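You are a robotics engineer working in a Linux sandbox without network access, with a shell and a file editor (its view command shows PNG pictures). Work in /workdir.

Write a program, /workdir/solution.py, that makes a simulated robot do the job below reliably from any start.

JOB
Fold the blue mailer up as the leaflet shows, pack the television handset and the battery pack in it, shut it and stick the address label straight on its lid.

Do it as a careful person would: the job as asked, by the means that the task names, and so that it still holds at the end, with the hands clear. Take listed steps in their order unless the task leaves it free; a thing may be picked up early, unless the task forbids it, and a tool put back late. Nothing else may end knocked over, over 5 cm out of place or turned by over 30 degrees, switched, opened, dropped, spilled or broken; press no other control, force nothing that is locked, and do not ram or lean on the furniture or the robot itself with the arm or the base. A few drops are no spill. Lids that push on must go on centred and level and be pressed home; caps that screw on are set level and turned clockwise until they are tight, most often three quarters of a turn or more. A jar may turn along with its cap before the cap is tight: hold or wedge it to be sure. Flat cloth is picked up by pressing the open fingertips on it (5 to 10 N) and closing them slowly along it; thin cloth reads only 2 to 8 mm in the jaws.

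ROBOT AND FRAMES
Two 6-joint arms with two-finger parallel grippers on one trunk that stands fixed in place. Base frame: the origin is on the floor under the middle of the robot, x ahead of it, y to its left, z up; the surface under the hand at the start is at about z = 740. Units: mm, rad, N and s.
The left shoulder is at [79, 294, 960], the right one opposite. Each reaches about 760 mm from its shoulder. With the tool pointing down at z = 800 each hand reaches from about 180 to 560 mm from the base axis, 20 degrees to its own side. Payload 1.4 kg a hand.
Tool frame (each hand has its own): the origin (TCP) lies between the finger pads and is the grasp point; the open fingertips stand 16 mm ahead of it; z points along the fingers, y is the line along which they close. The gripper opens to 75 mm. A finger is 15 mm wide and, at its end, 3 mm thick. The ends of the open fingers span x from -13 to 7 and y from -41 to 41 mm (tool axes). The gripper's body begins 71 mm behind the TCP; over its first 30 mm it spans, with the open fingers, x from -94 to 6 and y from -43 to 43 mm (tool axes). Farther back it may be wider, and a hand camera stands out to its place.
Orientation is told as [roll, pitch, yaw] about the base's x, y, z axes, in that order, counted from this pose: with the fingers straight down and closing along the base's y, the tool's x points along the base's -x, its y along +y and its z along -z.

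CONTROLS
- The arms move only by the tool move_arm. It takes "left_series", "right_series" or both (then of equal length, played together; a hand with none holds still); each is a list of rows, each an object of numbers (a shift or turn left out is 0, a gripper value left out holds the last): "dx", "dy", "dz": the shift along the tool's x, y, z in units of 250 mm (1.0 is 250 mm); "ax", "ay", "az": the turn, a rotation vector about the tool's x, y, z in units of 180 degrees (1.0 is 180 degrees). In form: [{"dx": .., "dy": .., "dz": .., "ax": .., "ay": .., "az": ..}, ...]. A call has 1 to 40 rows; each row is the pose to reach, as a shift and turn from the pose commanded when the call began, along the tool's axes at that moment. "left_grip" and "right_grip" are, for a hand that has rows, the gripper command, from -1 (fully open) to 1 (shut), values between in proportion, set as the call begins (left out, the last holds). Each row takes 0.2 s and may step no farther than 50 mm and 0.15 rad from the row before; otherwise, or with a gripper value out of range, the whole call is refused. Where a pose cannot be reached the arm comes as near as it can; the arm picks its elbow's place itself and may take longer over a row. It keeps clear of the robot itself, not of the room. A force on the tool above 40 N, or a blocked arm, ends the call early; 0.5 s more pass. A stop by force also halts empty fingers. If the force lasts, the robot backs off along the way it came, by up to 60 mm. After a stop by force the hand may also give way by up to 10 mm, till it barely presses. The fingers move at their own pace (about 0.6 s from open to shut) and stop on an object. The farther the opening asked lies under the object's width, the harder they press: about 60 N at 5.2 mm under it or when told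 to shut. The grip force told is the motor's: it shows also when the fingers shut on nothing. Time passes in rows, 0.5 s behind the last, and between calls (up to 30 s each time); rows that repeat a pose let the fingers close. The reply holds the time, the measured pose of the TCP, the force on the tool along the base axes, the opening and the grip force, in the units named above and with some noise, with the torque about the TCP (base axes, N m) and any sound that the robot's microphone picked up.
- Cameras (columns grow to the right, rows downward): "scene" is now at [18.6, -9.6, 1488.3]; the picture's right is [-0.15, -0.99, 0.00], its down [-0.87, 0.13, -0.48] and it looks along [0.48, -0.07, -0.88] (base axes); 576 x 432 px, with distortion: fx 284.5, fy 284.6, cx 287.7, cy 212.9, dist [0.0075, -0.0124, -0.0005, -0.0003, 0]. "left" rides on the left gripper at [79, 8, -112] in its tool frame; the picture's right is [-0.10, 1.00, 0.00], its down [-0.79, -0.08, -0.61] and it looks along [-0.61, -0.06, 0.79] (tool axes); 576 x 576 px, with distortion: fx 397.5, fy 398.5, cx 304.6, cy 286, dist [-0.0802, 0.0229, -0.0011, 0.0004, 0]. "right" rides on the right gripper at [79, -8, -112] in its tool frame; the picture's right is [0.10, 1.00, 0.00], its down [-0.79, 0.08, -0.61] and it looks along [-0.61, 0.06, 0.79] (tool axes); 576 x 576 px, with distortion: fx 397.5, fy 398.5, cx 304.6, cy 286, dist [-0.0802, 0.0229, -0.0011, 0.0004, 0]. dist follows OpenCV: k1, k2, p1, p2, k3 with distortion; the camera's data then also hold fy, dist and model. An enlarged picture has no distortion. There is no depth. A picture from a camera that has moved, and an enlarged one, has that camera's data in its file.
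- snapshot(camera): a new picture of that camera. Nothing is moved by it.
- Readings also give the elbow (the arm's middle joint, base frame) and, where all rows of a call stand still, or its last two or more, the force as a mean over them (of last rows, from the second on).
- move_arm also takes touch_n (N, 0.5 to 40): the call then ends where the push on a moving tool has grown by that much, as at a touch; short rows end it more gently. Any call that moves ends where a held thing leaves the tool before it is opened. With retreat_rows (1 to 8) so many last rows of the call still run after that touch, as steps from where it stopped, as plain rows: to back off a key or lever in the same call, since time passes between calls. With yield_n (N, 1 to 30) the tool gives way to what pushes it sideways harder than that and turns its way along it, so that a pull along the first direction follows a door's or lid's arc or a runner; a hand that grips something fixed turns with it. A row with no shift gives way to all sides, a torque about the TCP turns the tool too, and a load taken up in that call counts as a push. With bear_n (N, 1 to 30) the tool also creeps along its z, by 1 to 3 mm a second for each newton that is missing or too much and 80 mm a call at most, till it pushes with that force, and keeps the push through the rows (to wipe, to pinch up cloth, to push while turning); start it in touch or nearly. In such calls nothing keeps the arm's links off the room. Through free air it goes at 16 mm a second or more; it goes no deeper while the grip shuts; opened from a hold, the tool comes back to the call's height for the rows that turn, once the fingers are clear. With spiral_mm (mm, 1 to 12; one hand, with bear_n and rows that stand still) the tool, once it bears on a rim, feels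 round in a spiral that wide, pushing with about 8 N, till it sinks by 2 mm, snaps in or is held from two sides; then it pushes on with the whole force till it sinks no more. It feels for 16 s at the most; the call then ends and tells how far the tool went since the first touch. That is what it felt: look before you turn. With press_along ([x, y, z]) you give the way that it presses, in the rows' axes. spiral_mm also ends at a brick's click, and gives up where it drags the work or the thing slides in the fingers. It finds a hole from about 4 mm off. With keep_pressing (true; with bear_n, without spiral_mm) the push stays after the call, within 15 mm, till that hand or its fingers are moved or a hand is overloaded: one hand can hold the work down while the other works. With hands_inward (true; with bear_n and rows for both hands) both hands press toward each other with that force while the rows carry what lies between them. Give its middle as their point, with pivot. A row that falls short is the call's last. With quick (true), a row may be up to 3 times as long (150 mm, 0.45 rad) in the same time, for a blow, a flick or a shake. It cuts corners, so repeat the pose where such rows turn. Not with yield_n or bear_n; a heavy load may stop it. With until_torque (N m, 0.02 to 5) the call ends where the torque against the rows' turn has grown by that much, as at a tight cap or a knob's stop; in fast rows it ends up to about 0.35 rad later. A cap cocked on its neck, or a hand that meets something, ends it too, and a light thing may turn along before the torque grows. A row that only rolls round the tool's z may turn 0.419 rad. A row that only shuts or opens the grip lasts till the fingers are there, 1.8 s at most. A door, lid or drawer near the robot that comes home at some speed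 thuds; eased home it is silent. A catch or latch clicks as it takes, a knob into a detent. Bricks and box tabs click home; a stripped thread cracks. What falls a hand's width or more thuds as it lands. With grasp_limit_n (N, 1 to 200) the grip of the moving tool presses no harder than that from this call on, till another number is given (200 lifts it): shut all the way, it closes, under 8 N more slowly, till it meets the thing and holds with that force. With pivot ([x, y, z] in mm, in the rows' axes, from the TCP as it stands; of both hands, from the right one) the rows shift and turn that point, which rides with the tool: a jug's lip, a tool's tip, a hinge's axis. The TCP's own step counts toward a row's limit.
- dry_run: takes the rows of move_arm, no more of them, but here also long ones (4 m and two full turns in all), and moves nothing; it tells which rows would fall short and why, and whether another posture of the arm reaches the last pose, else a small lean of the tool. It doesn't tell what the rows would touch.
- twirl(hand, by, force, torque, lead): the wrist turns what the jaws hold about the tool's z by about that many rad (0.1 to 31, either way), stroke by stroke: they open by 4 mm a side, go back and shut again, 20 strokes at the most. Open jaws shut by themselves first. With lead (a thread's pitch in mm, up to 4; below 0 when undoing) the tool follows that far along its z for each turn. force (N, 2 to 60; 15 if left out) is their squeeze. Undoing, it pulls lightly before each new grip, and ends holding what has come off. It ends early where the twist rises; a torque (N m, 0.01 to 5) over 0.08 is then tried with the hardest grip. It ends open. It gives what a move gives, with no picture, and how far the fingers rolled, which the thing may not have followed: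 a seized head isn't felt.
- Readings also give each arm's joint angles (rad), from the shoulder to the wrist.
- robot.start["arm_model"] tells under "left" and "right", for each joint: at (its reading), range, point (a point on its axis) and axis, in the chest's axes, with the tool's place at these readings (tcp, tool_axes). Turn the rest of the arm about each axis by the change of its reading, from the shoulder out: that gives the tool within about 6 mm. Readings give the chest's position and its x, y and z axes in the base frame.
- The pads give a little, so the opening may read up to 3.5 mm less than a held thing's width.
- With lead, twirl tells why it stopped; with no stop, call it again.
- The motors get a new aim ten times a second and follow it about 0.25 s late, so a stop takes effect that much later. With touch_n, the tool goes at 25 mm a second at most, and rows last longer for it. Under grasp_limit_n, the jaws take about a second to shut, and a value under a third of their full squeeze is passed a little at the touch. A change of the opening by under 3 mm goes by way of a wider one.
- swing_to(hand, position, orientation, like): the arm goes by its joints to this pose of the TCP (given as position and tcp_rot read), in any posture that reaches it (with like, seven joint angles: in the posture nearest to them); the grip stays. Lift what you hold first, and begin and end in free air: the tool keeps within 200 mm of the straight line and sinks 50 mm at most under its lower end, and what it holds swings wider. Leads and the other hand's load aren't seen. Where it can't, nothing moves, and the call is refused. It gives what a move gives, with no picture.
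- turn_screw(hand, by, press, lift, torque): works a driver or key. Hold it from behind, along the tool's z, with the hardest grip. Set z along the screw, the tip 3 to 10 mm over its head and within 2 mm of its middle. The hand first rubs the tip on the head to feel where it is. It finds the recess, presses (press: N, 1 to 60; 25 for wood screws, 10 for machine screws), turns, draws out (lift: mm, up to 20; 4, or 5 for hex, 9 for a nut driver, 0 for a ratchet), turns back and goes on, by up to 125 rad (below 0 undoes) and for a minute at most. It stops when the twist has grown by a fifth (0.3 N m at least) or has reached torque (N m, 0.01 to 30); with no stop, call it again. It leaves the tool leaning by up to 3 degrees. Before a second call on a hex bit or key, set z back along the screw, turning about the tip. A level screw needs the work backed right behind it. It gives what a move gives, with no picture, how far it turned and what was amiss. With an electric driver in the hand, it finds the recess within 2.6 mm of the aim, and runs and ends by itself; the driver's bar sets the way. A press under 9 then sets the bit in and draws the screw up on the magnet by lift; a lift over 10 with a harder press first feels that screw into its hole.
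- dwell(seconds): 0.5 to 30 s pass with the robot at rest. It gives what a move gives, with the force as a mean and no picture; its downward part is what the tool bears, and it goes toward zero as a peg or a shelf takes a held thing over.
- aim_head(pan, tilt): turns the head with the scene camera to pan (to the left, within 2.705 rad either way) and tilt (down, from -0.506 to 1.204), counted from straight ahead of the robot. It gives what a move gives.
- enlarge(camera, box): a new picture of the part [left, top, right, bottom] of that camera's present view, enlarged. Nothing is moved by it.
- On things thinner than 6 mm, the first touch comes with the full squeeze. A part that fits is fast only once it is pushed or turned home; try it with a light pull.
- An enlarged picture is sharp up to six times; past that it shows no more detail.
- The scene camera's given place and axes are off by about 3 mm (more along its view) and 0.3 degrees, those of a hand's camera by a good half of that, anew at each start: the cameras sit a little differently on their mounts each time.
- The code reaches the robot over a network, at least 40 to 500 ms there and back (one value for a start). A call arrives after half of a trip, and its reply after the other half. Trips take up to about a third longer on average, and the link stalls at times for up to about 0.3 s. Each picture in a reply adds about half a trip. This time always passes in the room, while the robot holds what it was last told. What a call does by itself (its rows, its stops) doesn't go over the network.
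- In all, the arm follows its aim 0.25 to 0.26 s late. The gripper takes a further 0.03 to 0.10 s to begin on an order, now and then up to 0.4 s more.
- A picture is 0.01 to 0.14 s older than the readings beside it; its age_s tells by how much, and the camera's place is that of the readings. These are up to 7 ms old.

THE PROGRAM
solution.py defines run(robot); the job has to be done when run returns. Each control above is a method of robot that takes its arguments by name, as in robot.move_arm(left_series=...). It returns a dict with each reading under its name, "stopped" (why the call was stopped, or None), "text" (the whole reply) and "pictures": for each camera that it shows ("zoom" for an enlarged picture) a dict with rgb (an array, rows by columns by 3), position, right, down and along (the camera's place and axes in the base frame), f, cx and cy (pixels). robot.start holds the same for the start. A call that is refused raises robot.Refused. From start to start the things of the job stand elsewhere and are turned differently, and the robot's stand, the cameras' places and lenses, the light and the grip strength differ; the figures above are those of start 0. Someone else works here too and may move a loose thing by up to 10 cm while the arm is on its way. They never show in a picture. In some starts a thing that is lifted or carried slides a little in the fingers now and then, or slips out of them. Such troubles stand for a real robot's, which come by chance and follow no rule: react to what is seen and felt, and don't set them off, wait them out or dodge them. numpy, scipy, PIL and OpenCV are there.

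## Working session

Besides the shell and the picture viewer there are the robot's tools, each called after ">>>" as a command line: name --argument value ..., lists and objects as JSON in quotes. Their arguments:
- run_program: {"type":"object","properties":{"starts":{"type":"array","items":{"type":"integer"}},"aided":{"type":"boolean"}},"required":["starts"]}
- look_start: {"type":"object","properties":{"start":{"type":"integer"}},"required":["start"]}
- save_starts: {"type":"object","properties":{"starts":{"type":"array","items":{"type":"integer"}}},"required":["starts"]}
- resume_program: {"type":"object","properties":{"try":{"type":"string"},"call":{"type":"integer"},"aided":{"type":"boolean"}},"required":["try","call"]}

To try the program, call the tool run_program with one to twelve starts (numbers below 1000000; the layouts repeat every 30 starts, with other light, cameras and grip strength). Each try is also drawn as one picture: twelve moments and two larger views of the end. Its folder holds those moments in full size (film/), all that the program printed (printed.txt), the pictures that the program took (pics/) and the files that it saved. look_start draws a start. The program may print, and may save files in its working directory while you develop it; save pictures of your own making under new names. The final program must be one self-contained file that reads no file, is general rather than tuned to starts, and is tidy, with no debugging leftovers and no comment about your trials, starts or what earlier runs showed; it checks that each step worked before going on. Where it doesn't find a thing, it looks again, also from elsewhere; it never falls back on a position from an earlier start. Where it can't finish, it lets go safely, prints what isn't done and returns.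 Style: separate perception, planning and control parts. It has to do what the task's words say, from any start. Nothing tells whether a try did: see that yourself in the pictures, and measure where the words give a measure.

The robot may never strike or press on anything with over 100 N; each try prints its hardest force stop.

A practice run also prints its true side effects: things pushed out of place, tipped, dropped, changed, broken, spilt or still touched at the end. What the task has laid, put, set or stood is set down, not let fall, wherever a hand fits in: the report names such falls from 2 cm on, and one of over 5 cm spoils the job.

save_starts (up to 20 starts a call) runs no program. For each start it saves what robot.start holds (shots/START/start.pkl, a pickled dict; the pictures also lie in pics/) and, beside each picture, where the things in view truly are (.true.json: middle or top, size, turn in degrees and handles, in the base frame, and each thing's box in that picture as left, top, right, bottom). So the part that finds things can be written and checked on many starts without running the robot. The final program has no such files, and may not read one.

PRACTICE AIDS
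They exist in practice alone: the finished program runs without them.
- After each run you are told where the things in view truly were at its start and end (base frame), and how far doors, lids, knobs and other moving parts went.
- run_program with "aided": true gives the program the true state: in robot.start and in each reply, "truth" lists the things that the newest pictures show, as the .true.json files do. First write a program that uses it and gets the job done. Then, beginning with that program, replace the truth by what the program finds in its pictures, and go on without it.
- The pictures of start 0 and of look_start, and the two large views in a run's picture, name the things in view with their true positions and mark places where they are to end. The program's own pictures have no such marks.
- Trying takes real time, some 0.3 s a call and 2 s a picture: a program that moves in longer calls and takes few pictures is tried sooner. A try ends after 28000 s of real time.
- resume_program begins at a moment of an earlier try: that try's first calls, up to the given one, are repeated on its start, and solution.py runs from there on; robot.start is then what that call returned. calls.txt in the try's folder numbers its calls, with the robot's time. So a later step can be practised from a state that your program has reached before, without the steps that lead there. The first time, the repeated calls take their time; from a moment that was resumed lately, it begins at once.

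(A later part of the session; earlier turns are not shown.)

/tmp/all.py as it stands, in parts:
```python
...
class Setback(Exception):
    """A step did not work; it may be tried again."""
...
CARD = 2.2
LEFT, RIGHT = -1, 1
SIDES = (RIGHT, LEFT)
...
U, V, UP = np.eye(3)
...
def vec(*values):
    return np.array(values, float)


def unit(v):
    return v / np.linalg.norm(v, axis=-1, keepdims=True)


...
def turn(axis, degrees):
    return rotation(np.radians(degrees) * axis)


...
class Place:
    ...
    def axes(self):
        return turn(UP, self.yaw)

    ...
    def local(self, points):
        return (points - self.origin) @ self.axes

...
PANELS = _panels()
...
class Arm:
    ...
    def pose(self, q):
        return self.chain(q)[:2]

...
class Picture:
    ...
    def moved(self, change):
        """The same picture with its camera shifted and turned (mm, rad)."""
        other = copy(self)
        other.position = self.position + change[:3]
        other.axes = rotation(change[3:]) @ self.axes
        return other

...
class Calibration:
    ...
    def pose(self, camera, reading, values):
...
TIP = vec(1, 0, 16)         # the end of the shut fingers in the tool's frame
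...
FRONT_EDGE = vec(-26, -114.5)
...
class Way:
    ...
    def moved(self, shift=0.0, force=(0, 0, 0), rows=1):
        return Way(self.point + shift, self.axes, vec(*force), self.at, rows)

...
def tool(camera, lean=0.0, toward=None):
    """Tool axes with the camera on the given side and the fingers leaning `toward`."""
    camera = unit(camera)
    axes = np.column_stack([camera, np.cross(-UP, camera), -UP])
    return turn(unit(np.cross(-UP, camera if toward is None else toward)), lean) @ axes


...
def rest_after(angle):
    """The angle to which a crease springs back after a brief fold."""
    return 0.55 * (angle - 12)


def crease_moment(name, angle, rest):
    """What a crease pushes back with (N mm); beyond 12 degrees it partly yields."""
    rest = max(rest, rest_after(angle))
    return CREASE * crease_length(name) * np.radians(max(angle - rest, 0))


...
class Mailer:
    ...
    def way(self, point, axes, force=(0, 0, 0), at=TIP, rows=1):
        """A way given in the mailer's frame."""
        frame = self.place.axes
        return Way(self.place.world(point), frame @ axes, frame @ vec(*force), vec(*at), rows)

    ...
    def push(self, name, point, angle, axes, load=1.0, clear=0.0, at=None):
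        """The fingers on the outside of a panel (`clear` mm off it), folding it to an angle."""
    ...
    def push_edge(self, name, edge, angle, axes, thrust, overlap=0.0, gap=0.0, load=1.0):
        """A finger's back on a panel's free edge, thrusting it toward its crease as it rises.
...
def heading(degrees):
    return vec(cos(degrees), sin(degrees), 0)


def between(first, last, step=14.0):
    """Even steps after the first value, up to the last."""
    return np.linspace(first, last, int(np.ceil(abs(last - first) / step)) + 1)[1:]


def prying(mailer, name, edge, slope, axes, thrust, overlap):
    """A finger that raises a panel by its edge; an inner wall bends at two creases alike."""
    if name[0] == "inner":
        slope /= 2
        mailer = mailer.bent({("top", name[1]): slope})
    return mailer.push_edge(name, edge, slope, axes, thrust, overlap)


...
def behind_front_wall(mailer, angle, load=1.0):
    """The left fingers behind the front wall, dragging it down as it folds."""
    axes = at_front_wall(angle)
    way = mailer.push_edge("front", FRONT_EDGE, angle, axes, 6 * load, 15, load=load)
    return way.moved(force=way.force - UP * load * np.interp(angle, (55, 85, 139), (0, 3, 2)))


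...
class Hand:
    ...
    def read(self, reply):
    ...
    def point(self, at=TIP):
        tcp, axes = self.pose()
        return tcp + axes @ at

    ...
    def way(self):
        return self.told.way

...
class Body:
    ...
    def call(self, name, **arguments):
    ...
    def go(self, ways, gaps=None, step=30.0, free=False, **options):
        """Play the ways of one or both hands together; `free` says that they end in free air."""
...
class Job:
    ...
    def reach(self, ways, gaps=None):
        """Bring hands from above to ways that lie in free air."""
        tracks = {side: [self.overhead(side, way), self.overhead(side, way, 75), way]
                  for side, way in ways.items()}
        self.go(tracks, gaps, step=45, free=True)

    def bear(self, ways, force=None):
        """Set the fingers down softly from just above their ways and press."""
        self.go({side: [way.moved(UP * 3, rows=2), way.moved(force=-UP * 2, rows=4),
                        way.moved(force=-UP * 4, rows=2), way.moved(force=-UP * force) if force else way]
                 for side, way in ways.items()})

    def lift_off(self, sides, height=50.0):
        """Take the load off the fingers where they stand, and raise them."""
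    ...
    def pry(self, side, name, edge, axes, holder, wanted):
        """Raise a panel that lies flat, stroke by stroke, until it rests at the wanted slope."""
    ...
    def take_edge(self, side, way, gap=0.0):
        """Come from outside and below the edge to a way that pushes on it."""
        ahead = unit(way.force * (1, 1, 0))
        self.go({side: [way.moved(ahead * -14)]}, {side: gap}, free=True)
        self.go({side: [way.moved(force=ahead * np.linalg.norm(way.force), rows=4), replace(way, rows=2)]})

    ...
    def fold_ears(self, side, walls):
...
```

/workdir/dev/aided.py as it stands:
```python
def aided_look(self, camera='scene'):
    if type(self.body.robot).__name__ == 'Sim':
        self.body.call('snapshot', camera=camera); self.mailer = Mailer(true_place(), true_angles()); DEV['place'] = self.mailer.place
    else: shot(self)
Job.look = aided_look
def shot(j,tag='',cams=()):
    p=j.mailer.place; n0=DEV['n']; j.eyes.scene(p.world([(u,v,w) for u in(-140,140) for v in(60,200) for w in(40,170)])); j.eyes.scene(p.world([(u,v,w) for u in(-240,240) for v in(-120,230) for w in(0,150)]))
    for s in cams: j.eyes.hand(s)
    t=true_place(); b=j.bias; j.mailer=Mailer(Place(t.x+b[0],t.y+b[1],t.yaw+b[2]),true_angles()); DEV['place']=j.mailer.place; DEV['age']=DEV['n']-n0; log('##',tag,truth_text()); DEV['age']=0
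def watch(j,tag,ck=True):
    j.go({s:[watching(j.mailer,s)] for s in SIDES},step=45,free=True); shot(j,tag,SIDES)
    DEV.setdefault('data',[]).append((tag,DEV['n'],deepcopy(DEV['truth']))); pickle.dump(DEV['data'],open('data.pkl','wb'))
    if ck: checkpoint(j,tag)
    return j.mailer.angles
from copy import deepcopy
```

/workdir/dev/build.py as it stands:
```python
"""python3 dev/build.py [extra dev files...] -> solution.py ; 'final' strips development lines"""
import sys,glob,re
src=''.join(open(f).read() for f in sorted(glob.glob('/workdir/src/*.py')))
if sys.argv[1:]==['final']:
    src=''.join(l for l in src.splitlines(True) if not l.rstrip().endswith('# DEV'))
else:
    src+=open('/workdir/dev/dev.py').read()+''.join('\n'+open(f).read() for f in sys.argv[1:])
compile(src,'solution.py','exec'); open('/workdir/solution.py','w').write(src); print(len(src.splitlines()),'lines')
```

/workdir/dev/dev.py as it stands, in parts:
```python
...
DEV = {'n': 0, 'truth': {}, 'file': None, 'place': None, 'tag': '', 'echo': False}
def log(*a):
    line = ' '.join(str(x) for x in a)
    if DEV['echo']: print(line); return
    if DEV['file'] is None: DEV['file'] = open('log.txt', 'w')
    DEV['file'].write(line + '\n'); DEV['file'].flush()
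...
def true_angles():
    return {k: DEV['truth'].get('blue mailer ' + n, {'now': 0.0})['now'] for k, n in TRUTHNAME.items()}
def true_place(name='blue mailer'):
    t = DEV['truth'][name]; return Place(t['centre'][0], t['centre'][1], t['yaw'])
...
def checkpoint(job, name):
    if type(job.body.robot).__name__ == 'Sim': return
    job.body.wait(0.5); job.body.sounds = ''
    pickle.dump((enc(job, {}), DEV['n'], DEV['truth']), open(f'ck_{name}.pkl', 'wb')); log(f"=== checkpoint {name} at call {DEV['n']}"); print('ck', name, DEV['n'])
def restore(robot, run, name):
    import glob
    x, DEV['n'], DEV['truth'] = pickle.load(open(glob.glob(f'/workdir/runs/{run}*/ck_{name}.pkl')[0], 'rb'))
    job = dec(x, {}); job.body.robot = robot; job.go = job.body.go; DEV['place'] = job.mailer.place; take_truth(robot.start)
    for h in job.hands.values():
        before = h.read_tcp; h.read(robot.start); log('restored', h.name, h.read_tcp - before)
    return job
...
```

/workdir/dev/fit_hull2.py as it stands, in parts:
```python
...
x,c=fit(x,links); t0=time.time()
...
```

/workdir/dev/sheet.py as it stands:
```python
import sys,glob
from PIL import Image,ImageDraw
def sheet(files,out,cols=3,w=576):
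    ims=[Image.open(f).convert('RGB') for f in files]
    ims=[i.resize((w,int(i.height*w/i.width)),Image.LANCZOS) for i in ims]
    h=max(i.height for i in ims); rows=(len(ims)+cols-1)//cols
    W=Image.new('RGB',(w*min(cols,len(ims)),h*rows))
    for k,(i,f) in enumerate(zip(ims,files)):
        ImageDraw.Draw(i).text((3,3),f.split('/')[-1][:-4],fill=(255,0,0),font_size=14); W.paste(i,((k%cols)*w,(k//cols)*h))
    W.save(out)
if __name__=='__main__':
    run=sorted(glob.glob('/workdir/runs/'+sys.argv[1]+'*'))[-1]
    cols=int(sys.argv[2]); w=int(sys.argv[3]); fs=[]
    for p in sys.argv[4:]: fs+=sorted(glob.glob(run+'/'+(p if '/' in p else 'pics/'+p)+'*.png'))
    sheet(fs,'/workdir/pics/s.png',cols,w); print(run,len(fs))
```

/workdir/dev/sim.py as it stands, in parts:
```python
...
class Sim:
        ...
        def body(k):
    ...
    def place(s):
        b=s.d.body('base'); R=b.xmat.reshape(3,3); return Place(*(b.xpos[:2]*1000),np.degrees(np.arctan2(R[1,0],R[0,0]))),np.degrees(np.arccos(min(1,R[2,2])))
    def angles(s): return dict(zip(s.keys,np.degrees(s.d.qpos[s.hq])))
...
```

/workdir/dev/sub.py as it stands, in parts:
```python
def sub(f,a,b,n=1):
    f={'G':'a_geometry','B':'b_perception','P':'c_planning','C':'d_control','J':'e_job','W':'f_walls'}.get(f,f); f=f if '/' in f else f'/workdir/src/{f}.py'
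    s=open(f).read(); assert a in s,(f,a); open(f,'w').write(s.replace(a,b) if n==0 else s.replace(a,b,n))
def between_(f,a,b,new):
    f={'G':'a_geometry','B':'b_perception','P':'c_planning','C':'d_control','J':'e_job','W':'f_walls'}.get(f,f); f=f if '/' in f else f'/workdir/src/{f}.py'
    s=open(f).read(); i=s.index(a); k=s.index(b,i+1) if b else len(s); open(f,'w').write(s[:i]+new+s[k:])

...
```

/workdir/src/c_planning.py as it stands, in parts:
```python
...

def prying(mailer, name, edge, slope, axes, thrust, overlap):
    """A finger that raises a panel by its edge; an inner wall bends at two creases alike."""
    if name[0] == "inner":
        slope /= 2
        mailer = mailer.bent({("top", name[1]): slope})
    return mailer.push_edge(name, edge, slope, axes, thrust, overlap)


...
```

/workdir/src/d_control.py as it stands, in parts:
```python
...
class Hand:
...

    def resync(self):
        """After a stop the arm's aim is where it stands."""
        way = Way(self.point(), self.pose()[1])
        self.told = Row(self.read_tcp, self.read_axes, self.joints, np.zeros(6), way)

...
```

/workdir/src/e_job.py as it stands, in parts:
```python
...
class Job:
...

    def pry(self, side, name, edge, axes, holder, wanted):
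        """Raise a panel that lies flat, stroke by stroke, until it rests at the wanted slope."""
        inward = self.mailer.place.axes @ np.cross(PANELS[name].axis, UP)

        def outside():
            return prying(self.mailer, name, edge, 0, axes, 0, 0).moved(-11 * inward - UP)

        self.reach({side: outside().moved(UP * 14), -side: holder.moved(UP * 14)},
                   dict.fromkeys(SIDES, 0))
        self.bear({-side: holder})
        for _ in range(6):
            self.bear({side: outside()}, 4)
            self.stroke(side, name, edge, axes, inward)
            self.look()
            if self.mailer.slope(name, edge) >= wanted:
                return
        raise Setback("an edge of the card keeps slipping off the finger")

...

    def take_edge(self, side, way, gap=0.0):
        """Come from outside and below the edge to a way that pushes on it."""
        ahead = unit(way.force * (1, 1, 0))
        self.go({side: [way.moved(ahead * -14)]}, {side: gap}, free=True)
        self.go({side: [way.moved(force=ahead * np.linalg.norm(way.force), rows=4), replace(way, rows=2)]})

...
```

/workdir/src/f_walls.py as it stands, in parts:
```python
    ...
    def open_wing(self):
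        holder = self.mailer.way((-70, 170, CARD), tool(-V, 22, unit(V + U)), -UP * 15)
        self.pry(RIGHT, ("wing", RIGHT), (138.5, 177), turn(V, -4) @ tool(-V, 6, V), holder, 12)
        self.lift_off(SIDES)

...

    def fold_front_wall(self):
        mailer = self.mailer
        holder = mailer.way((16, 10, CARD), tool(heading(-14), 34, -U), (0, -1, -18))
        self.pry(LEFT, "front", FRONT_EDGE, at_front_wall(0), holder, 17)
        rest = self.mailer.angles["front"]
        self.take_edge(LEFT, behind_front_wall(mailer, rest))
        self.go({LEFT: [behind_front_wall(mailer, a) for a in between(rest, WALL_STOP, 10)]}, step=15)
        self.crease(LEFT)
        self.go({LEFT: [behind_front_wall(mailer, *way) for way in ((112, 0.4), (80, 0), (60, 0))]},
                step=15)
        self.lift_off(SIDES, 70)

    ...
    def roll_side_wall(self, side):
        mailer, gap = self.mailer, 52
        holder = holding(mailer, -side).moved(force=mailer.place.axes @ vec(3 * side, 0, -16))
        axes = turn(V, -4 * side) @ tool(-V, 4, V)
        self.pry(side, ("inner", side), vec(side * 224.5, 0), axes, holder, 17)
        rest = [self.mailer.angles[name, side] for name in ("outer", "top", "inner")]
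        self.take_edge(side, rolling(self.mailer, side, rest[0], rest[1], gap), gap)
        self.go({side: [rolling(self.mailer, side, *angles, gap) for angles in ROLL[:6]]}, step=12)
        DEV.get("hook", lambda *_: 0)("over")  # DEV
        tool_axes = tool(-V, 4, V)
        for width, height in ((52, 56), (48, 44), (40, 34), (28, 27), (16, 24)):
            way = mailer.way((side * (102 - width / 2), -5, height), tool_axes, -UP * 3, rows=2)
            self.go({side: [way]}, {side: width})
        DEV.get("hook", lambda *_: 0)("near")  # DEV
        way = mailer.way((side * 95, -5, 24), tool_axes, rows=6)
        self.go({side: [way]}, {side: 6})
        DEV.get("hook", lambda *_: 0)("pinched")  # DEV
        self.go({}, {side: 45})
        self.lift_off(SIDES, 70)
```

View /workdir/runs/050_start19/film.png

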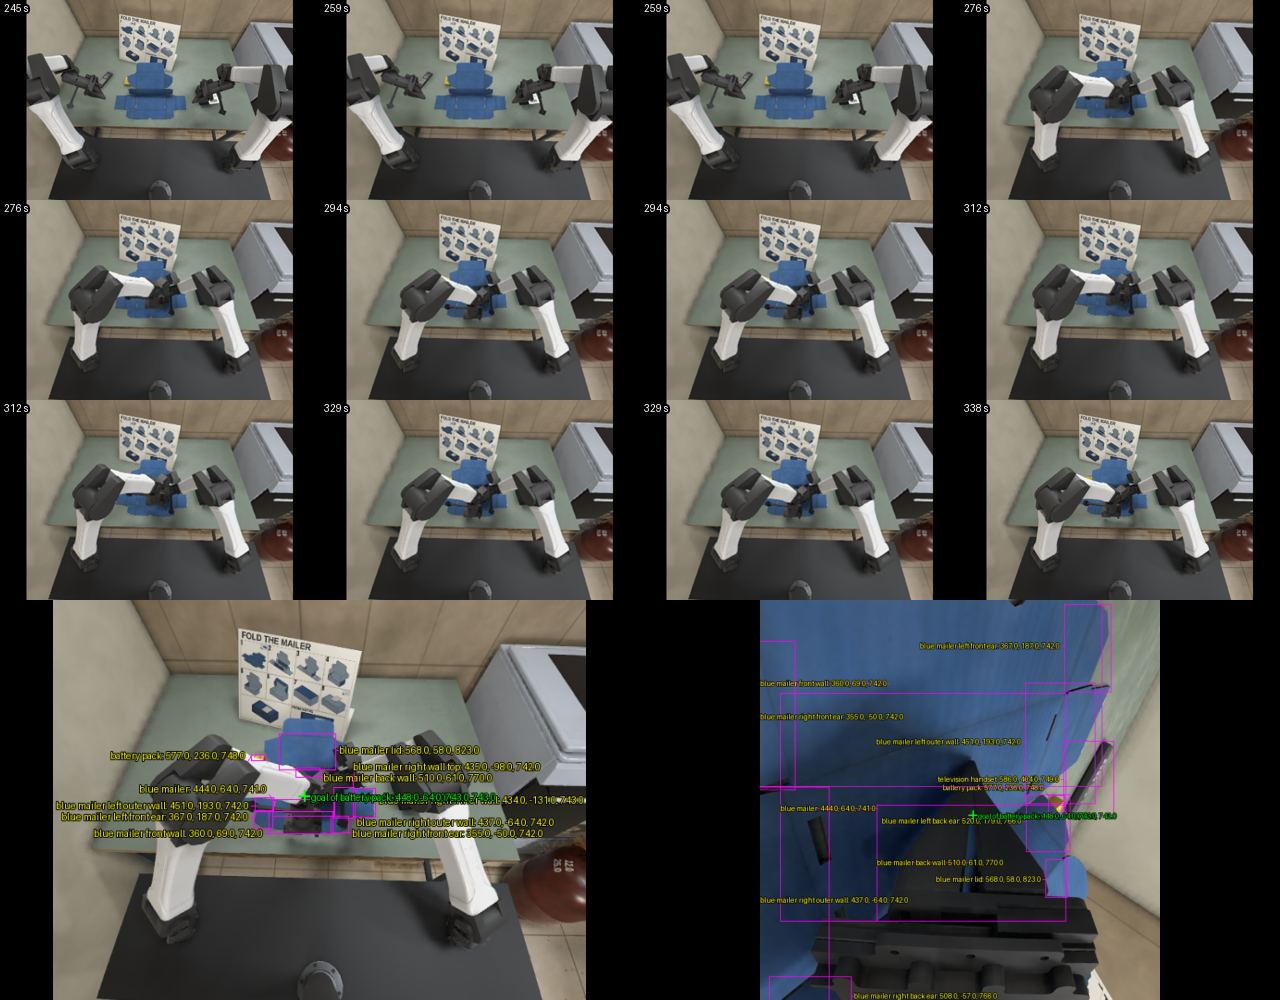

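```bash
cd /workdir && cat > dev/r5.py <<'EOF'
def peek(j,side,tag,half=50,pic=True):
    h=j.hands[side]; c=(296,218)
    if pic: j.body.call('enlarge',camera=h.name,box=[c[0]-half,c[1]-half,c[0]+half,c[1]+half])
    P=j.mailer.place; ax=P.axes.T@h.pose()[1]
    log('   ',tag,P.local(h.point(h.way.at)).round(1),(h.force@P.axes).round(),'lean',np.degrees(ax[:2,2]).round(1),'F=',true_angles()['front'],'x',true_place().x)
@guarded
def run(robot):
    DEV['quiet']=('scene','hand','park','checkpoint','lift_off','bear','watch','calibrate','reach','peek','run')
    j=restore(robot,'046','shift'); m=j.mailer; inward=m.place.axes@V
    H=m.way((25,-44,CARD),tool(-V,50,-U),(0,-3,-22))
    for k,(f,thrust) in enumerate(((-3,4),(-3,7),(6,4),(6,7))):
        m=j.mailer; axes=turn(U,f)@tool(heading(180))
        w=lambda a,th: prying(m,'front',FRONT_EDGE,a,axes,th,0) if f<0 else m.push('front',FRONT_EDGE,a,axes,at=TIP+vec(0,3,0)*np.sign(V@axes[:,1])).moved(force=m.place.axes@turn(U,-a)@vec(0,th,crease_moment('front',a,0)/60))
        out=w(0,0).moved(-8*inward-UP)
        if k==0:
            j.reach({LEFT:out.moved(UP*14),RIGHT:H.moved(UP*14)},{LEFT:0,RIGHT:0}); j.bear({RIGHT:H}); checkpoint(j,'held')
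        else: j.go({LEFT:[out.moved(UP*14)]},free=True)
        log('trial',f,thrust)
        j.bear({LEFT:out},4); peek(j,LEFT,'down')
        j.go({LEFT:[w(0,0).moved(force=(thrust+2)*inward-3*UP,rows=8)]}); peek(j,LEFT,'press')
        j.go({LEFT:[replace(w(0,thrust),rows=4)]}); peek(j,LEFT,'ease')
        for a in (3,7,14):
            j.go({LEFT:[replace(w(a,thrust),rows=2)]}); peek(j,LEFT,a)
        j.go({LEFT:[w(a*.7,0).moved(-4*inward),w(0,0).moved(-10*inward+12*UP)]}); shot(j)
    j.lift_off(SIDES)
EOF
python3 dev/build.py dev/aided.py dev/r5.py
```

```text
1540 lines
```

>>> resume_program --try "046_start19" --call 124 --aided true

```text
start 19: the program ran to its end; ended at 329 s after 67 calls; force stops 0; side effects: none; picture: runs/051_start19/film.png
truly, at the start (base frame, mm): blue mailer middle [344.0, -33.0, 741.0], turned -100.0 degrees; television handset middle [586.0, 404.0, 749.0], turned -23.0 degrees; blue mailer inside top [348.0, -34.0, 743.0], turned -100.0 degrees; battery pack middle [577.0, 236.0, 748.0], turned 178.0 degrees; address label middle [426.0, -299.0, 815.0], turned -80.0 degrees; blue mailer right outer wall middle [321.0, -160.0, 741.0], turned to -0.0 degrees (shut 90.0, open 0.0); blue mailer right front ear middle [241.0, -135.0, 741.0], turned to -0.0 degrees (shut 90.0, open 0.0); blue mailer right wall top middle [315.0, -193.0, 741.0], turned to 0.0 degrees (shut 90.0, open 0.0); blue mailer front wall middle [261.0, -18.0, 741.0], turned to -0.0 degrees (shut 90.0, open 0.0); blue mailer right back ear middle [405.0, -165.0, 741.0], turned to 0.0 degrees (shut 90.0, open 0.0); blue mailer right inner wall middle [310.0, -226.0, 741.0], turned to 0.0 degrees (shut 90.0, open 0.0); blue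 mailer back wall middle [427.0, -48.0, 741.0], turned to -0.0 degrees (shut 90.0, open 0.0); blue mailer left front ear middle [283.0, 98.0, 741.0], turned to -0.0 degrees (shut 90.0, open 0.0); blue mailer left inner wall middle [379.0, 160.0, 741.0], turned to 0.0 degrees (shut 90.0, open 0.0); blue mailer left wall top middle [373.0, 127.0, 741.0], turned to 0.0 degrees (shut 90.0, open 0.0); blue mailer left outer wall middle [367.0, 94.0, 741.0], turned to -0.0 degrees (shut 90.0, open 0.0)
truly, at the end (base frame, mm): blue mailer middle [420.0, 71.0, 741.0], turned -90.0 degrees; television handset middle [586.0, 404.0, 749.0], turned -23.0 degrees; blue mailer inside top [424.0, 71.0, 743.0], turned -90.0 degrees; battery pack middle [577.0, 236.0, 748.0], turned 178.0 degrees; address label middle [426.0, -299.0, 815.0], turned -80.0 degrees; blue mailer front wall middle [336.0, 71.0, 742.0], turned to 0.0 degrees (shut 90.0, open 0.0); blue mailer right front ear middle [337.0, -48.0, 742.0], turned to 0.3 degrees (shut 90.0, open 0.0); blue mailer right outer wall middle [421.0, -58.0, 742.0], turned to 0.3 degrees (shut 90.0, open 0.0); blue mailer back wall middle [479.0, 71.0, 772.0], turned to 80.3 degrees (shut 90.0, open 0.0); blue mailer left front ear middle [337.0, 189.0, 742.0], turned to 0.3 degrees (shut 90.0, open 0.0); blue mailer right back ear middle [485.0, -47.0, 769.0], turned to -14.3 degrees (shut 90.0, open 0.0); blue mailer right wall top middle [421.0, -92.0, 742.0], turned to 0.5 degrees (shut 90.0, open 0.0); blue mailer lid middle [521.0, 71.0, 840.0], turned to -34.0 degrees (shut 90.0, open 0.0); blue mailer right lid wing middle [514.0, -36.0, 846.0], turned to 24.7 degrees (shut 90.0, open 0.0); blue mailer right inner wall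 middle [421.0, -125.0, 742.0], turned to -0.0 degrees (shut 90.0, open 0.0); blue mailer left outer wall middle [420.0, 200.0, 742.0], turned to 0.3 degrees (shut 90.0, open 0.0)
truly, parts that move: blue mailer right outer wall turns from 90 (shut) to 0 (open) degrees: -0 at the start, -0 to 0.3 on the way, 0.3 at the end; blue mailer right front ear turns from 90 (shut) to 0 (open) degrees: -0 at the start, -0 to 0.4 on the way, 0.3 at the end; blue mailer right wall top turns from 90 (shut) to 0 (open) degrees: 0 at the start, 0 to 0.6 on the way, 0.5 at the end; blue mailer front wall turns from 90 (shut) to 0 (open) degrees: -0 at the start, -0 to 11.6 on the way, 0 at the end; blue mailer right back ear turns from 90 (shut) to 0 (open) degrees: 0 at the start, -14.3 to 0 on the way, -14.3 at the end; blue mailer right inner wall turns from 90 (shut) to 0 (open) degrees: 0 at the start, 0 to 0 on the way, -0 at the end; blue mailer back wall turns from 90 (shut) to 0 (open) degrees: -0 at the start, -0 to 80.8 on the way, 80.3 at the end; blue mailer left front ear turns from 90 (shut) to 0 (open) degrees: -0 at the start, -0 to 0.3 on the way, 0.3 at the end
ck held 127
```

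```bash
cd /workdir && cut -c1-170 runs/051*/log.txt; cat dev/zs.py; python3 dev/zs.py 051 6 250
```

```text
restored right [0.4 0.2 0.1]
restored left [-0.2  0.5 -0.7]
=== checkpoint held at call 127
trial -3 4
    down [ -26.6 -124.2   -2.1] [-0. -1.  6.] lean [ 0.1 -3.2] F= 0.2 x 418.0
    press [ -25.  -112.    -1.8] [-1. -9.  3.] lean [-0.3 -2.7] F= 0.1 x 418.0
    ease [ -24.9 -112.4   -1.5] [ 1. -5.  1.] lean [-0.2 -2.8] F= 0.1 x 418.0
    3 [ -24.8 -112.1    2.9] [ 3. -3. -3.] lean [ 0.  -2.8] F= 3.8 x 418.0
    7 [ -24.4 -111.5    6.2] [ 2. -3. -4.] lean [ 0.1 -2.7] F= 6.9 x 418.0
    14 [-17.7 -83.7  21.1] [ 0.  0. -2.] lean [1.4 2.6] F= 0.0 x 418.0
##  box(418,72,-89,t0) B=81 L=-34 Rbe=-14 Rw=25 Lbe=-14?
trial -3 7
    down [ -27.4 -122.4   -2.2] [-1.  1.  6.] lean [-0.2 -2.9] F= 0.0 x 418.0
    press [ -25.6 -108.7   -0.8] [-1. -9.  2.] lean [-0.4 -1.7] F= 0.1 x 419.0
    ease [ -25.6 -109.    -0.6] [-1. -9.  0.] lean [-0.4 -2. ] F= 0.3 x 420.0
    3 [ -25.7 -108.6    1.8] [ 0. -6. -4.] lean [-0.4 -2. ] F= 2.1 x 420.0
    7 [ -25.9 -107.9    6.2] [-0. -7. -3.] lean [-0.4 -2. ] F= 6.2 x 420.0
    14 [ -25.8 -107.1   12. ] [-1. -7. -5.] lean [-0.3 -1.8] F= 11.6 x 420.0
##  box(420,71,-90,t0) B=80 L=-34 Rbe=-14 Rw=25 Lbe=-14?
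trial 6 4
    down [ -27.7 -125.5   -1.3] [-2. -2.  7.] lean [-0.5  5.6] F= 0.3 x 420.0
    press [ -23.9 -111.8   -0.5] [-2. -8.  2.] lean [-0.2  6.8] F= 0.1 x 420.0
    ease [ -23.8 -112.1   -0.4] [-0. -6. -0.] lean [0.  6.4] F= 0.0 x 420.0
    3 [ -24.  -111.7    2.1] [ 1. -6. -3.] lean [0.1 6.4] F= 1.9 x 420.0
    7 [ -24.1 -110.7    6.4] [-1. -5. -4.] lean [0.1 6.4] F= 6.0 x 420.0
    14 [-12.6 -82.4  26.4] [-1. -1.  0.] lean [ 2.3 12.1] F= 0.4 x 420.0
##  box(420,71,-90,t0) B=80 L=-34 Rbe=-14 Rw=25 Lbe=-14?
trial 6 7
    down [ -27.2 -124.2   -1.4] [ 0. -2.  8.] lean [-0.2  5.8] F= 0.4 x 420.0
    press [ -25.8 -110.2   -0.4] [ -1. -11.   4.] lean [-0.3  6.9] F= 0.2 x 420.0
    ease [ -25.5 -110.6   -0.4] [-2. -8.  3.] lean [-0.3  6.8] F= 0.2 x 420.0
    3 [ -25.5 -110.3    1.3] [-1. -7. -4.] lean [-0.2  6.6] F= 1.2 x 420.0
    7 [ -25.7 -109.9    5.3] [-0. -6. -3.] lean [-0.2  6.8] F= 4.9 x 420.0
    14 [ -25.9 -108.9   11. ] [ 0. -7. -4.] lean [-0.   6.8] F= 10.1 x 420.0
##  box(420,71,-90,t0) B=80 L=-34 Rbe=-14 Rw=25 Lbe=-14?
real time 203
import glob,sys
sys.path.insert(0,'/workdir/dev')
from sheet import sheet
from PIL import Image
fs=[f for f in sorted(glob.glob(f'/workdir/runs/{sys.argv[1]}*/pics/*zoom.png')) if Image.open(f).size[0]==Image.open(f).size[1]]
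sheet(fs[:int(sys.argv[4]) if len(sys.argv)>4 else 99],'/workdir/pics/s.png',int(sys.argv[2]),int(sys.argv[3]))
```

View /workdir/pics/s.png

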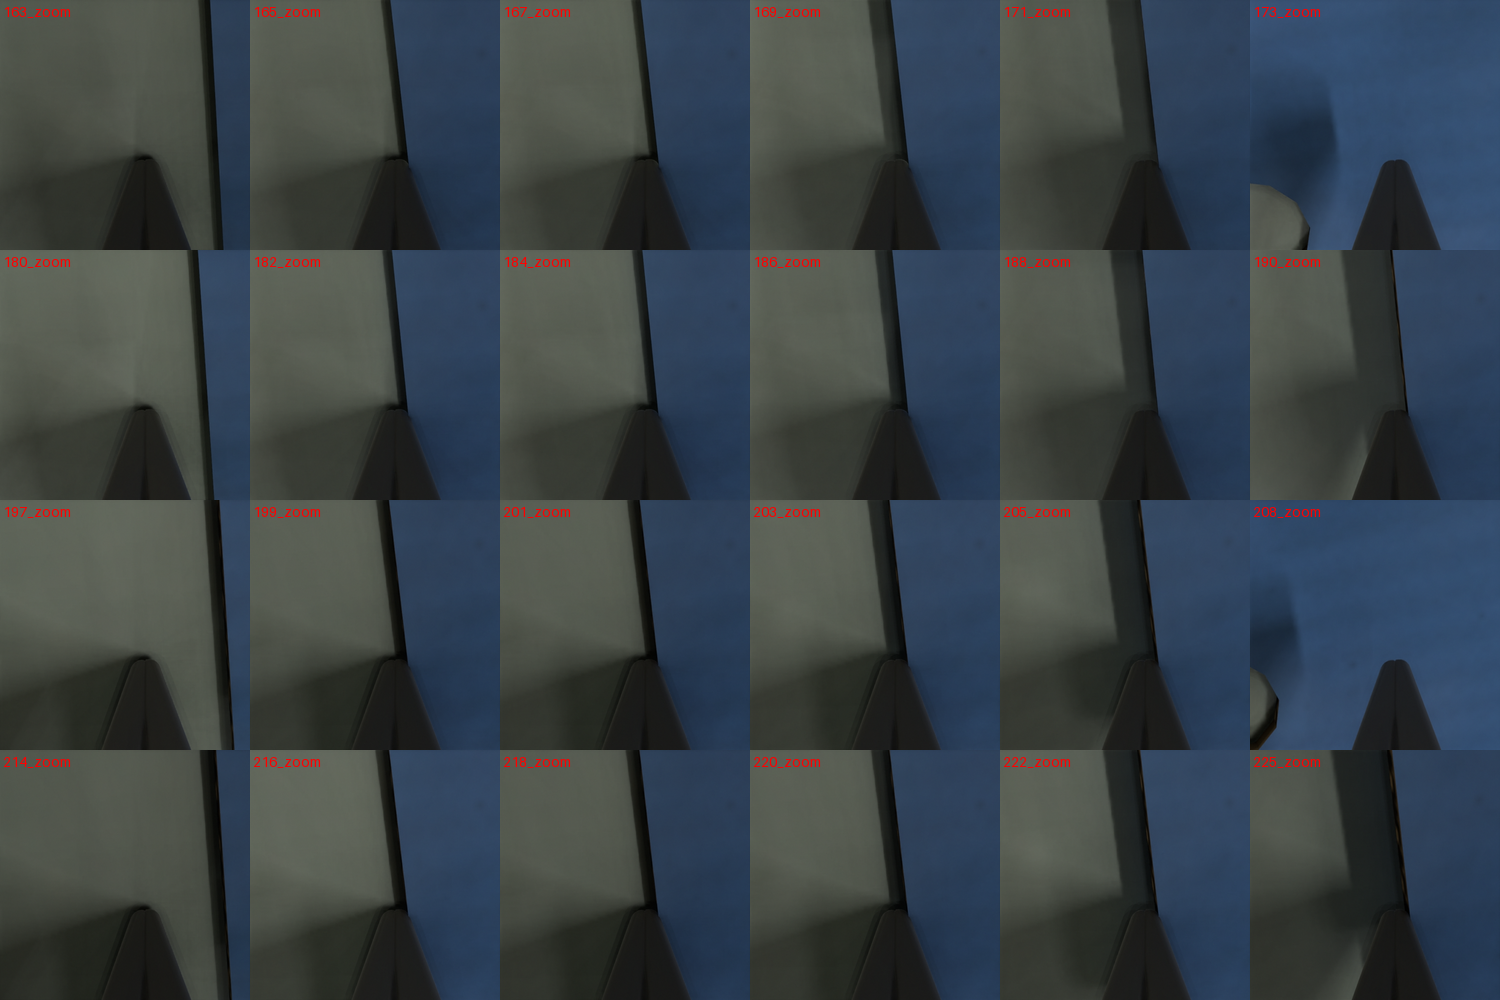

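```bash
cd /workdir && cat dev/sub.py && cat > /tmp/e.py <<'EOF'
exec(open('/workdir/dev/sub.py').read())
between_(J,'    def pry(self','    def take_edge','''    def pry(self, side, name, edge, axes, holder, top):
        """Press a finger on a flat panel's edge and raise that by friction, till it keeps hold."""
        inward = self.mailer.place.axes @ np.cross(PANELS[name].axis, UP)

        def way(angle, thrust=8.0):
            return replace(prying(self.mailer, name, edge, angle, axes, thrust), rows=2)

        outside = way(0).moved(-10 * inward - UP)
        self.reach({side: outside.moved(UP * 14), -side: holder.moved(UP * 14)},
                   dict.fromkeys(SIDES, 0))
        self.bear({-side: holder.moved(force=-22 * UP - 3 * inward)})
        for _ in range(4):
            self.bear({side: outside}, 4)
            self.go({side: [way(0).moved(force=9.5 * inward - 3 * UP, rows=8)]})
            self.go({side: [replace(way(0), rows=4)] + [way(angle) for angle in between(0, top, 6)]})
            held = self.hands[side].resistance() > 0.45
            log("   pry", round(self.hands[side].resistance(), 2))  # DEV
            self.go({side: [way(top * 0.8).moved(-4 * inward), way(top * 0.4).moved(-14 * inward + 8 * UP)]})
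            if held:
                self.mailer.angles[name] = rest_after(top)
                return
        raise Setback("an edge of the card keeps slipping off the finger")

''')
sub(P,'def prying(mailer, name, edge, slope, axes, thrust, overlap):','def prying(mailer, name, edge, slope, axes, thrust):')
sub(P,'return mailer.push_edge(name, edge, slope, axes, thrust, overlap)','return mailer.push_edge(name, edge, slope, axes, thrust)')
sub(C,'''    def resync(self):''','''    def resistance(self):
        """The share of the intended push that is met, judged by how far the arm is deflected."""
        at = self.way.at
        aim = self.told.tcp + self.told.axes @ at
        tcp, axes = self.arm.pose(self.told.goal + self.sag)
        intended, actual = aim - tcp - axes @ at, aim - self.read_tcp - self.read_axes @ at
        return actual @ intended / (intended @ intended)

    def resync(self):''')
sub(W,'''(-70, 170, CARD), tool(-V, 22, unit(V + U)), -UP * 15)
        self.pry(RIGHT, ("wing", RIGHT), (138.5, 177), turn(V, -4) @ tool(-V, 6, V), holder, 12)''','''(-70, 170, CARD), tool(-V, 22, unit(V + U)))
        self.pry(RIGHT, ("wing", RIGHT), (138.5, 177), turn(V, -4) @ tool(-V, 6, V), holder, 42)''')
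between_(W,'    def fold_front_wall','        self.take_edge(LEFT','''    def raise_front_wall(self):
        holder = self.mailer.way((25, -44, CARD), tool(-V, 48, unit(0.12 * V - U)))
        self.pry(LEFT, "front", FRONT_EDGE, turn(U, -1) @ tool(-U), holder, 48)
        self.lift_off(SIDES, 70)

    def fold_front_wall(self):
        mailer, rest = self.mailer, self.mailer.angles["front"]
        holder = mailer.way((10, 8, CARD), tool(heading(-14), 27, -U), (0, -2, -20))
        start = behind_front_wall(mailer, rest, 0).moved(mailer.place.axes @ V * -14)
        self.reach({RIGHT: holder.moved(UP * 14), LEFT: start}, dict.fromkeys(SIDES, 0))
        self.bear({RIGHT: holder})
''')
sub(W,'vec(side * 224.5, 0), axes, holder, 17)','vec(side * 224.5, 0), axes, holder, 54)')
EOF
python3 /tmp/e.py && cat > dev/r5.py <<'EOF'
@guarded
def run(robot):
    DEV['quiet']=('scene','hand','park','checkpoint','lift_off','bear','watch','calibrate','reach')
    j=restore(robot,'046','shift')
    j.raise_front_wall(); watch(j,'pried')
    j.fold_front_wall()
    if watch(j,'front')['front']<70: return
    for s in (LEFT,RIGHT): j.fold_ears(s,('front','back')); shot(j)
    A=watch(j,'ears')
EOF
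python3 dev/build.py dev/aided.py dev/r5.py
```

```text
def sub(f,a,b,n=1):
    f={'G':'a_geometry','B':'b_perception','P':'c_planning','C':'d_control','J':'e_job','W':'f_walls'}.get(f,f); f=f if '/' in f else f'/workdir/src/{f}.py'
    s=open(f).read(); assert a in s,(f,a); open(f,'w').write(s.replace(a,b) if n==0 else s.replace(a,b,n))
def between_(f,a,b,new):
    f={'G':'a_geometry','B':'b_perception','P':'c_planning','C':'d_control','J':'e_job','W':'f_walls'}.get(f,f); f=f if '/' in f else f'/workdir/src/{f}.py'
    s=open(f).read(); i=s.index(a); k=s.index(b,i+1) if b else len(s); open(f,'w').write(s[:i]+new+s[k:])

G,B,P,C,J,W="GBPCJW"
1529 lines
```

>>> resume_program --try "046_start19" --call 124 --aided true

```text
start 19: the program ran to its end; ended at 304 s after 18 calls; force stops 0; side effects: order is still touched; picture: runs/052_start19/film.png
truly, at the start (base frame, mm): blue mailer middle [344.0, -33.0, 741.0], turned -100.0 degrees; television handset middle [586.0, 404.0, 749.0], turned -23.0 degrees; blue mailer inside top [348.0, -34.0, 743.0], turned -100.0 degrees; battery pack middle [577.0, 236.0, 748.0], turned 178.0 degrees; address label middle [426.0, -299.0, 815.0], turned -80.0 degrees; blue mailer right outer wall middle [321.0, -160.0, 741.0], turned to -0.0 degrees (shut 90.0, open 0.0); blue mailer right front ear middle [241.0, -135.0, 741.0], turned to -0.0 degrees (shut 90.0, open 0.0); blue mailer right wall top middle [315.0, -193.0, 741.0], turned to 0.0 degrees (shut 90.0, open 0.0); blue mailer front wall middle [261.0, -18.0, 741.0], turned to -0.0 degrees (shut 90.0, open 0.0); blue mailer right back ear middle [405.0, -165.0, 741.0], turned to 0.0 degrees (shut 90.0, open 0.0); blue mailer right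 inner wall middle [310.0, -226.0, 741.0], turned to 0.0 degrees (shut 90.0, open 0.0); blue mailer back wall middle [427.0, -48.0, 741.0], turned to -0.0 degrees (shut 90.0, open 0.0); blue mailer left front ear middle [283.0, 98.0, 741.0], turned to -0.0 degrees (shut 90.0, open 0.0); blue mailer left inner wall middle [379.0, 160.0, 741.0], turned to 0.0 degrees (shut 90.0, open 0.0); blue mailer left wall top middle [373.0, 127.0, 741.0], turned to 0.0 degrees (shut 90.0, open 0.0); blue mailer left outer wall middle [367.0, 94.0, 741.0], turned to -0.0 degrees (shut 90.0, open 0.0)
truly, at the end (base frame, mm): blue mailer middle [423.0, 69.0, 741.0], turned -92.0 degrees; television handset middle [586.0, 404.0, 749.0], turned -23.0 degrees; blue mailer inside top [427.0, 69.0, 743.0], turned -92.0 degrees; battery pack middle [577.0, 236.0, 748.0], turned 178.0 degrees; address label middle [426.0, -299.0, 815.0], turned -80.0 degrees; blue mailer front wall middle [339.0, 72.0, 742.0], turned to 0.2 degrees (shut 90.0, open 0.0); blue mailer right front ear middle [337.0, -47.0, 742.0], turned to 0.4 degrees (shut 90.0, open 0.0); blue mailer right outer wall middle [419.0, -60.0, 742.0], turned to 0.0 degrees (shut 90.0, open 0.0); blue mailer back wall middle [483.0, 67.0, 772.0], turned to 79.9 degrees (shut 90.0, open 0.0); blue mailer left front ear middle [344.0, 190.0, 742.0], turned to 0.4 degrees (shut 90.0, open 0.0); blue mailer right wall top middle [418.0, -94.0, 742.0], turned to 0.6 degrees (shut 90.0, open 0.0); blue mailer right back ear middle [485.0, -51.0, 769.0], turned to -14.3 degrees (shut 90.0, open 0.0); blue mailer right inner wall middle [417.0, -127.0, 742.0], turned to -0.0 degrees (shut 90.0, open 0.0); blue mailer lid middle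 [525.0, 66.0, 839.0], turned to -34.1 degrees (shut 90.0, open 0.0); blue mailer left outer wall middle [428.0, 198.0, 742.0], turned to 0.8 degrees (shut 90.0, open 0.0); blue mailer right lid wing middle [515.0, -41.0, 846.0], turned to 24.8 degrees (shut 90.0, open 0.0)
truly, parts that move: blue mailer right outer wall turns from 90 (shut) to 0 (open) degrees: -0 at the start, -0 to 0.1 on the way, 0 at the end; blue mailer right front ear turns from 90 (shut) to 0 (open) degrees: -0 at the start, -0 to 0.4 on the way, 0.4 at the end; blue mailer right wall top turns from 90 (shut) to 0 (open) degrees: 0 at the start, 0 to 0.6 on the way, 0.6 at the end; blue mailer front wall turns from 90 (shut) to 0 (open) degrees: -0 at the start, -0 to 0.2 on the way, 0.2 at the end; blue mailer right back ear turns from 90 (shut) to 0 (open) degrees: 0 at the start, -14.3 to 0 on the way, -14.3 at the end; blue mailer right inner wall turns from 90 (shut) to 0 (open) degrees: 0 at the start, 0 to 0 on the way, -0 at the end; blue mailer back wall turns from 90 (shut) to 0 (open) degrees: -0 at the start, -0 to 80.8 on the way, 79.9 at the end; blue mailer left front ear turns from 90 (shut) to 0 (open) degrees: -0 at the start, -0 to 0.4 on the way, 0.4 at the end
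EXC Setback('an edge of the card keeps slipping off the finger')
```

```bash
cd /workdir && cut -c1-170 runs/052*/log.txt
```

```text
restored right [0.4 0.2 0.1]
restored left [-0.2  0.5 -0.7]
[128] pry<raise_front_wall t=261 |r[ 27 -47  -4] F[ 2  1 23] g0 |l[ -27 -110   -1] F[ -3 -12   3] g0 box(421,70,-90,t0) B=80 L=-34 Rbe=-14 Rw=25
[129] pry<raise_front_wall t=266 |l[ -9 -44  53] F[ 0 -1 -2] g0 box(421,70,-91,t0)
   pry 0.11
[130] pry<raise_front_wall t=268 |l[ -27 -127   29] F[ 3  2 -1] g0
[132] pry<raise_front_wall t=273 |l[ -23 -109    0] F[ 1 -9  2] g0 box(422,70,-91,t0)
[133] pry<raise_front_wall t=278 |l[ -8 -44  54] F[ 1 -1 -2] g0
   pry 0.1
[134] pry<raise_front_wall t=280 |l[ -28 -126   29] F[ 2  2 -1] g0
[136] pry<raise_front_wall t=285 |l[ -25 -108   -1] F[ -5 -13   2] g0 box(423,69,-92,t0)
[137] pry<raise_front_wall t=290 |l[ -9 -45  53] F[ 0 -1 -1] g0
   pry 0.11
[138] pry<raise_front_wall t=292 |l[ -26 -127   30] F[ 3  2 -1] g0
[140] pry<raise_front_wall t=298 |l[ -23 -107    0] F[ -2 -13   2] g0
[141] pry<raise_front_wall t=303 |l[ -9 -43  55] F[-2 -3 -2] g0
   pry 0.08
[142] pry<raise_front_wall t=304 |l[ -27 -128   29] F[ 2  2 -2] g0
Traceback (most recent call last):
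  File "solution.py", line 1443, in run
    try: f(robot)
         ~^^^^^^^
  File "solution.py", line 1525, in run
    j.raise_front_wall(); watch(j,'pried')
    ~~~~~~~~~~~~~~~~~~^^
  File "solution.py", line 1317, in raise_front_wall
    self.pry(LEFT, "front", FRONT_EDGE, turn(U, -1) @ tool(-U), holder, 48)
    ~~~~~~~~^^^^^^^^^^^^^^^^^^^^^^^^^^^^^^^^^^^^^^^^^^^^^^^^^^^^^^^^^^^^^^^
  File "solution.py", line 1179, in pry
    raise Setback("an edge of the card keeps slipping off the finger")
<run_path>.Setback: an edge of the card keeps slipping off the finger

real time 137
```

```bash
cd /workdir && cat > dev/r5.py <<'EOF'
def peek(j,side,tag,half=50,pic=True):
    h=j.hands[side]; c=(296,218)
    if pic: j.body.call('enlarge',camera=h.name,box=[c[0]-half,c[1]-half,c[0]+half,c[1]+half])
    P=j.mailer.place
    log('   ',tag,P.local(h.point(h.way.at)).round(1),(h.force@P.axes).round(),'F=',true_angles()['front'],'x',true_place().x,'res',round(h.resistance(),2))
    return h.resistance()
@guarded
def run(robot):
    DEV['quiet']=('scene','hand','park','checkpoint','lift_off','bear','watch','calibrate','reach','peek','run')
    j=restore(robot,'051','held'); m=j.mailer; inward=m.place.axes@V
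    j.go({RIGHT:[j.hands[RIGHT].way.moved(force=-5*inward-27*UP,rows=3)]})
    for k,(f,thrust) in enumerate(((-1,8),(-1,12))):
        m=j.mailer; axes=turn(U,f)@tool(heading(180))
        w=lambda a,th: prying(m,'front',FRONT_EDGE,a,axes,th)
        out=w(0,0).moved(-8*inward-UP)
        j.go({LEFT:[out.moved(UP*14)]},free=True)
        log('trial',f,thrust)
        j.bear({LEFT:out},4)
        j.go({LEFT:[w(0,0).moved(force=(thrust+1)*inward-3*UP,rows=8)]})
        j.go({LEFT:[replace(w(0,thrust),rows=4)]}); peek(j,LEFT,'ease')
        for a in (4,9,13,17,21,25,30,36,42,48):
            j.go({LEFT:[replace(w(a,thrust),rows=2)]})
            if peek(j,LEFT,a)<.4: break
        j.go({LEFT:[w(a*.8,0).moved(-4*inward),w(a*.4,0).moved(-14*inward+8*UP)]}); shot(j)
        if j.mailer.angles['front']>15: break
    j.lift_off(SIDES,70); watch(j,'pried')
EOF
python3 dev/build.py dev/aided.py dev/r5.py
```

```text
1546 lines
```

>>> resume_program --try "051_start19" --call 127 --aided true

```text
start 19: the program ran to its end; ended at 259 s after 1 calls; force stops 0; side effects: order is still touched; picture: runs/053_start19/film.png
truly, at the start (base frame, mm): blue mailer middle [344.0, -33.0, 741.0], turned -100.0 degrees; television handset middle [586.0, 404.0, 749.0], turned -23.0 degrees; blue mailer inside top [348.0, -34.0, 743.0], turned -100.0 degrees; battery pack middle [577.0, 236.0, 748.0], turned 178.0 degrees; address label middle [426.0, -299.0, 815.0], turned -80.0 degrees; blue mailer right outer wall middle [321.0, -160.0, 741.0], turned to -0.0 degrees (shut 90.0, open 0.0); blue mailer right front ear middle [241.0, -135.0, 741.0], turned to -0.0 degrees (shut 90.0, open 0.0); blue mailer right wall top middle [315.0, -193.0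, 741.0], turned to 0.0 degrees (shut 90.0, open 0.0); blue mailer front wall middle [261.0, -18.0, 741.0], turned to -0.0 degrees (shut 90.0, open 0.0); blue mailer right back ear middle [405.0, -165.0, 741.0], turned to 0.0 degrees (shut 90.0, open 0.0); blue mailer right inner wall middle [310.0, -226.0, 741.0], turned to 0.0 degrees (shut 90.0, open 0.0); blue mailer back wall middle [427.0, -48.0, 741.0], turned to -0.0 degrees (shut 90.0, open 0.0); blue mailer left front ear middle [283.0, 98.0, 741.0], turned to -0.0 degrees (shut 90.0, open 0.0); blue mailer left inner wall middle [379.0, 160.0, 741.0], turned to 0.0 degrees (shut 90.0, open 0.0); blue mailer left wall top middle [373.0, 127.0, 741.0], turned to 0.0 degrees (shut 90.0, open 0.0); blue mailer left outer wall middle [367.0, 94.0, 741.0], turned to -0.0 degrees (shut 90.0, open 0.0)
truly, at the end (base frame, mm): blue mailer middle [418.0, 72.0, 741.0], turned -89.0 degrees; television handset middle [586.0, 404.0, 749.0], turned -23.0 degrees; blue mailer inside top [422.0, 72.0, 743.0], turned -89.0 degrees; battery pack middle [577.0, 236.0, 748.0], turned 178.0 degrees; address label middle [426.0, -299.0, 815.0], turned -80.0 degrees; blue mailer front wall middle [334.0, 70.0, 742.0], turned to 0.2 degrees (shut 90.0, open 0.0); blue mailer right front ear middle [337.0, -49.0, 742.0], turned to 0.1 degrees (shut 90.0, open 0.0); blue mailer right outer wall middle [421.0, -57.0, 742.0], turned to 0.0 degrees (shut 90.0, open 0.0); blue mailer left front ear middle [333.0, 189.0, 742.0], turned to 0.2 degrees (shut 90.0, open 0.0); blue mailer back wall middle [477.0, 73.0, 772.0], turned to 80.8 degrees (shut 90.0, open 0.0); blue mailer right wall top middle [421.0, -91.0, 742.0], turned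 to 0.6 degrees (shut 90.0, open 0.0); blue mailer right back ear middle [485.0, -45.0, 769.0], turned to -14.3 degrees (shut 90.0, open 0.0); blue mailer right inner wall middle [422.0, -124.0, 742.0], turned to -0.0 degrees (shut 90.0, open 0.0); blue mailer left outer wall middle [416.0, 201.0, 742.0], turned to 0.0 degrees (shut 90.0, open 0.0); blue mailer lid middle [518.0, 74.0, 840.0], turned to -33.8 degrees (shut 90.0, open 0.0); blue mailer right lid wing middle [513.0, -34.0, 847.0], turned to 24.6 degrees (shut 90.0, open 0.0)
truly, parts that move: blue mailer right outer wall turns from 90 (shut) to 0 (open) degrees: -0 at the start, -0 to -0 on the way, 0 at the end; blue mailer right front ear turns from 90 (shut) to 0 (open) degrees: -0 at the start, -0 to 0.2 on the way, 0.1 at the end; blue mailer right wall top turns from 90 (shut) to 0 (open) degrees: 0 at the start, 0 to 0.6 on the way, 0.6 at the end; blue mailer front wall turns from 90 (shut) to 0 (open) degrees: -0 at the start, -0 to 0.2 on the way, 0.2 at the end; blue mailer right back ear turns from 90 (shut) to 0 (open) degrees: 0 at the start, -14.3 to 0 on the way, -14.3 at the end; blue mailer right inner wall turns from 90 (shut) to 0 (open) degrees: 0 at the start, 0 to 0 on the way, -0 at the end; blue mailer back wall turns from 90 (shut) to 0 (open) degrees: -0 at the start, -0 to 80.8 on the way, 80.8 at the end; blue mailer left front ear turns from 90 (shut) to 0 (open) degrees: -0 at the start, -0 to 0.2 on the way, 0.2 at the end
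EXC Setback('the move was stopped: stopped in row 4 (right hand): the arm was blocked; the commanded pose is now the measured one')
```

```bash
cd /workdir && cut -c1-170 runs/053*/log.txt; python3 dev/zs.py 053 7 210
```

```text
restored right [-0.1 -0.1 -0.1]
restored left [ 0.   0.1 -0.3]
[128] run<run t=259 |r[ 22 -48   3] F[ 0 -2  3] g0
      > stopped in row 4 (right hand): the arm was blocked; the commanded pose is now the measured one box(418,72,-89,t0) B=81 L=-34 Rbe=-14 Rw=25
Traceback (most recent call last):
  File "solution.py", line 1443, in run
    try: f(robot)
         ~^^^^^^^
  File "solution.py", line 1531, in run
    j.go({RIGHT:[j.hands[RIGHT].way.moved(force=-5*inward-27*UP,rows=3)]})
    ~~~~^^^^^^^^^^^^^^^^^^^^^^^^^^^^^^^^^^^^^^^^^^^^^^^^^^^^^^^^^^^^^^^^^^
  File "solution.py", line 1017, in go
    raise Setback(f"the move was stopped: {reply['stopped']}")
<run_path>.Setback: the move was stopped: stopped in row 4 (right hand): the arm was blocked; the commanded pose is now the measured one

real time 5Traceback (most recent call last):
  File "/workdir/dev/zs.py", line 6, in <module>
    sheet(fs[:int(sys.argv[4]) if len(sys.argv)>4 else 99],'/workdir/pics/s.png',int(sys.argv[2]),int(sys.argv[3]))
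    ~~~~~^^^^^^^^^^^^^^^^^^^^^^^^^^^^^^^^^^^^^^^^^^^^^^^^^^^^^^^^^^^^^^^^^^^^^^^^^^^^^^^^^^^^^^^^^^^^^^^^^^^^^^^^^^
  File "/workdir/dev/sheet.py", line 6, in sheet
    h=max(i.height for i in ims); rows=(len(ims)+cols-1)//cols
ValueError: max() iterable argument is empty
```

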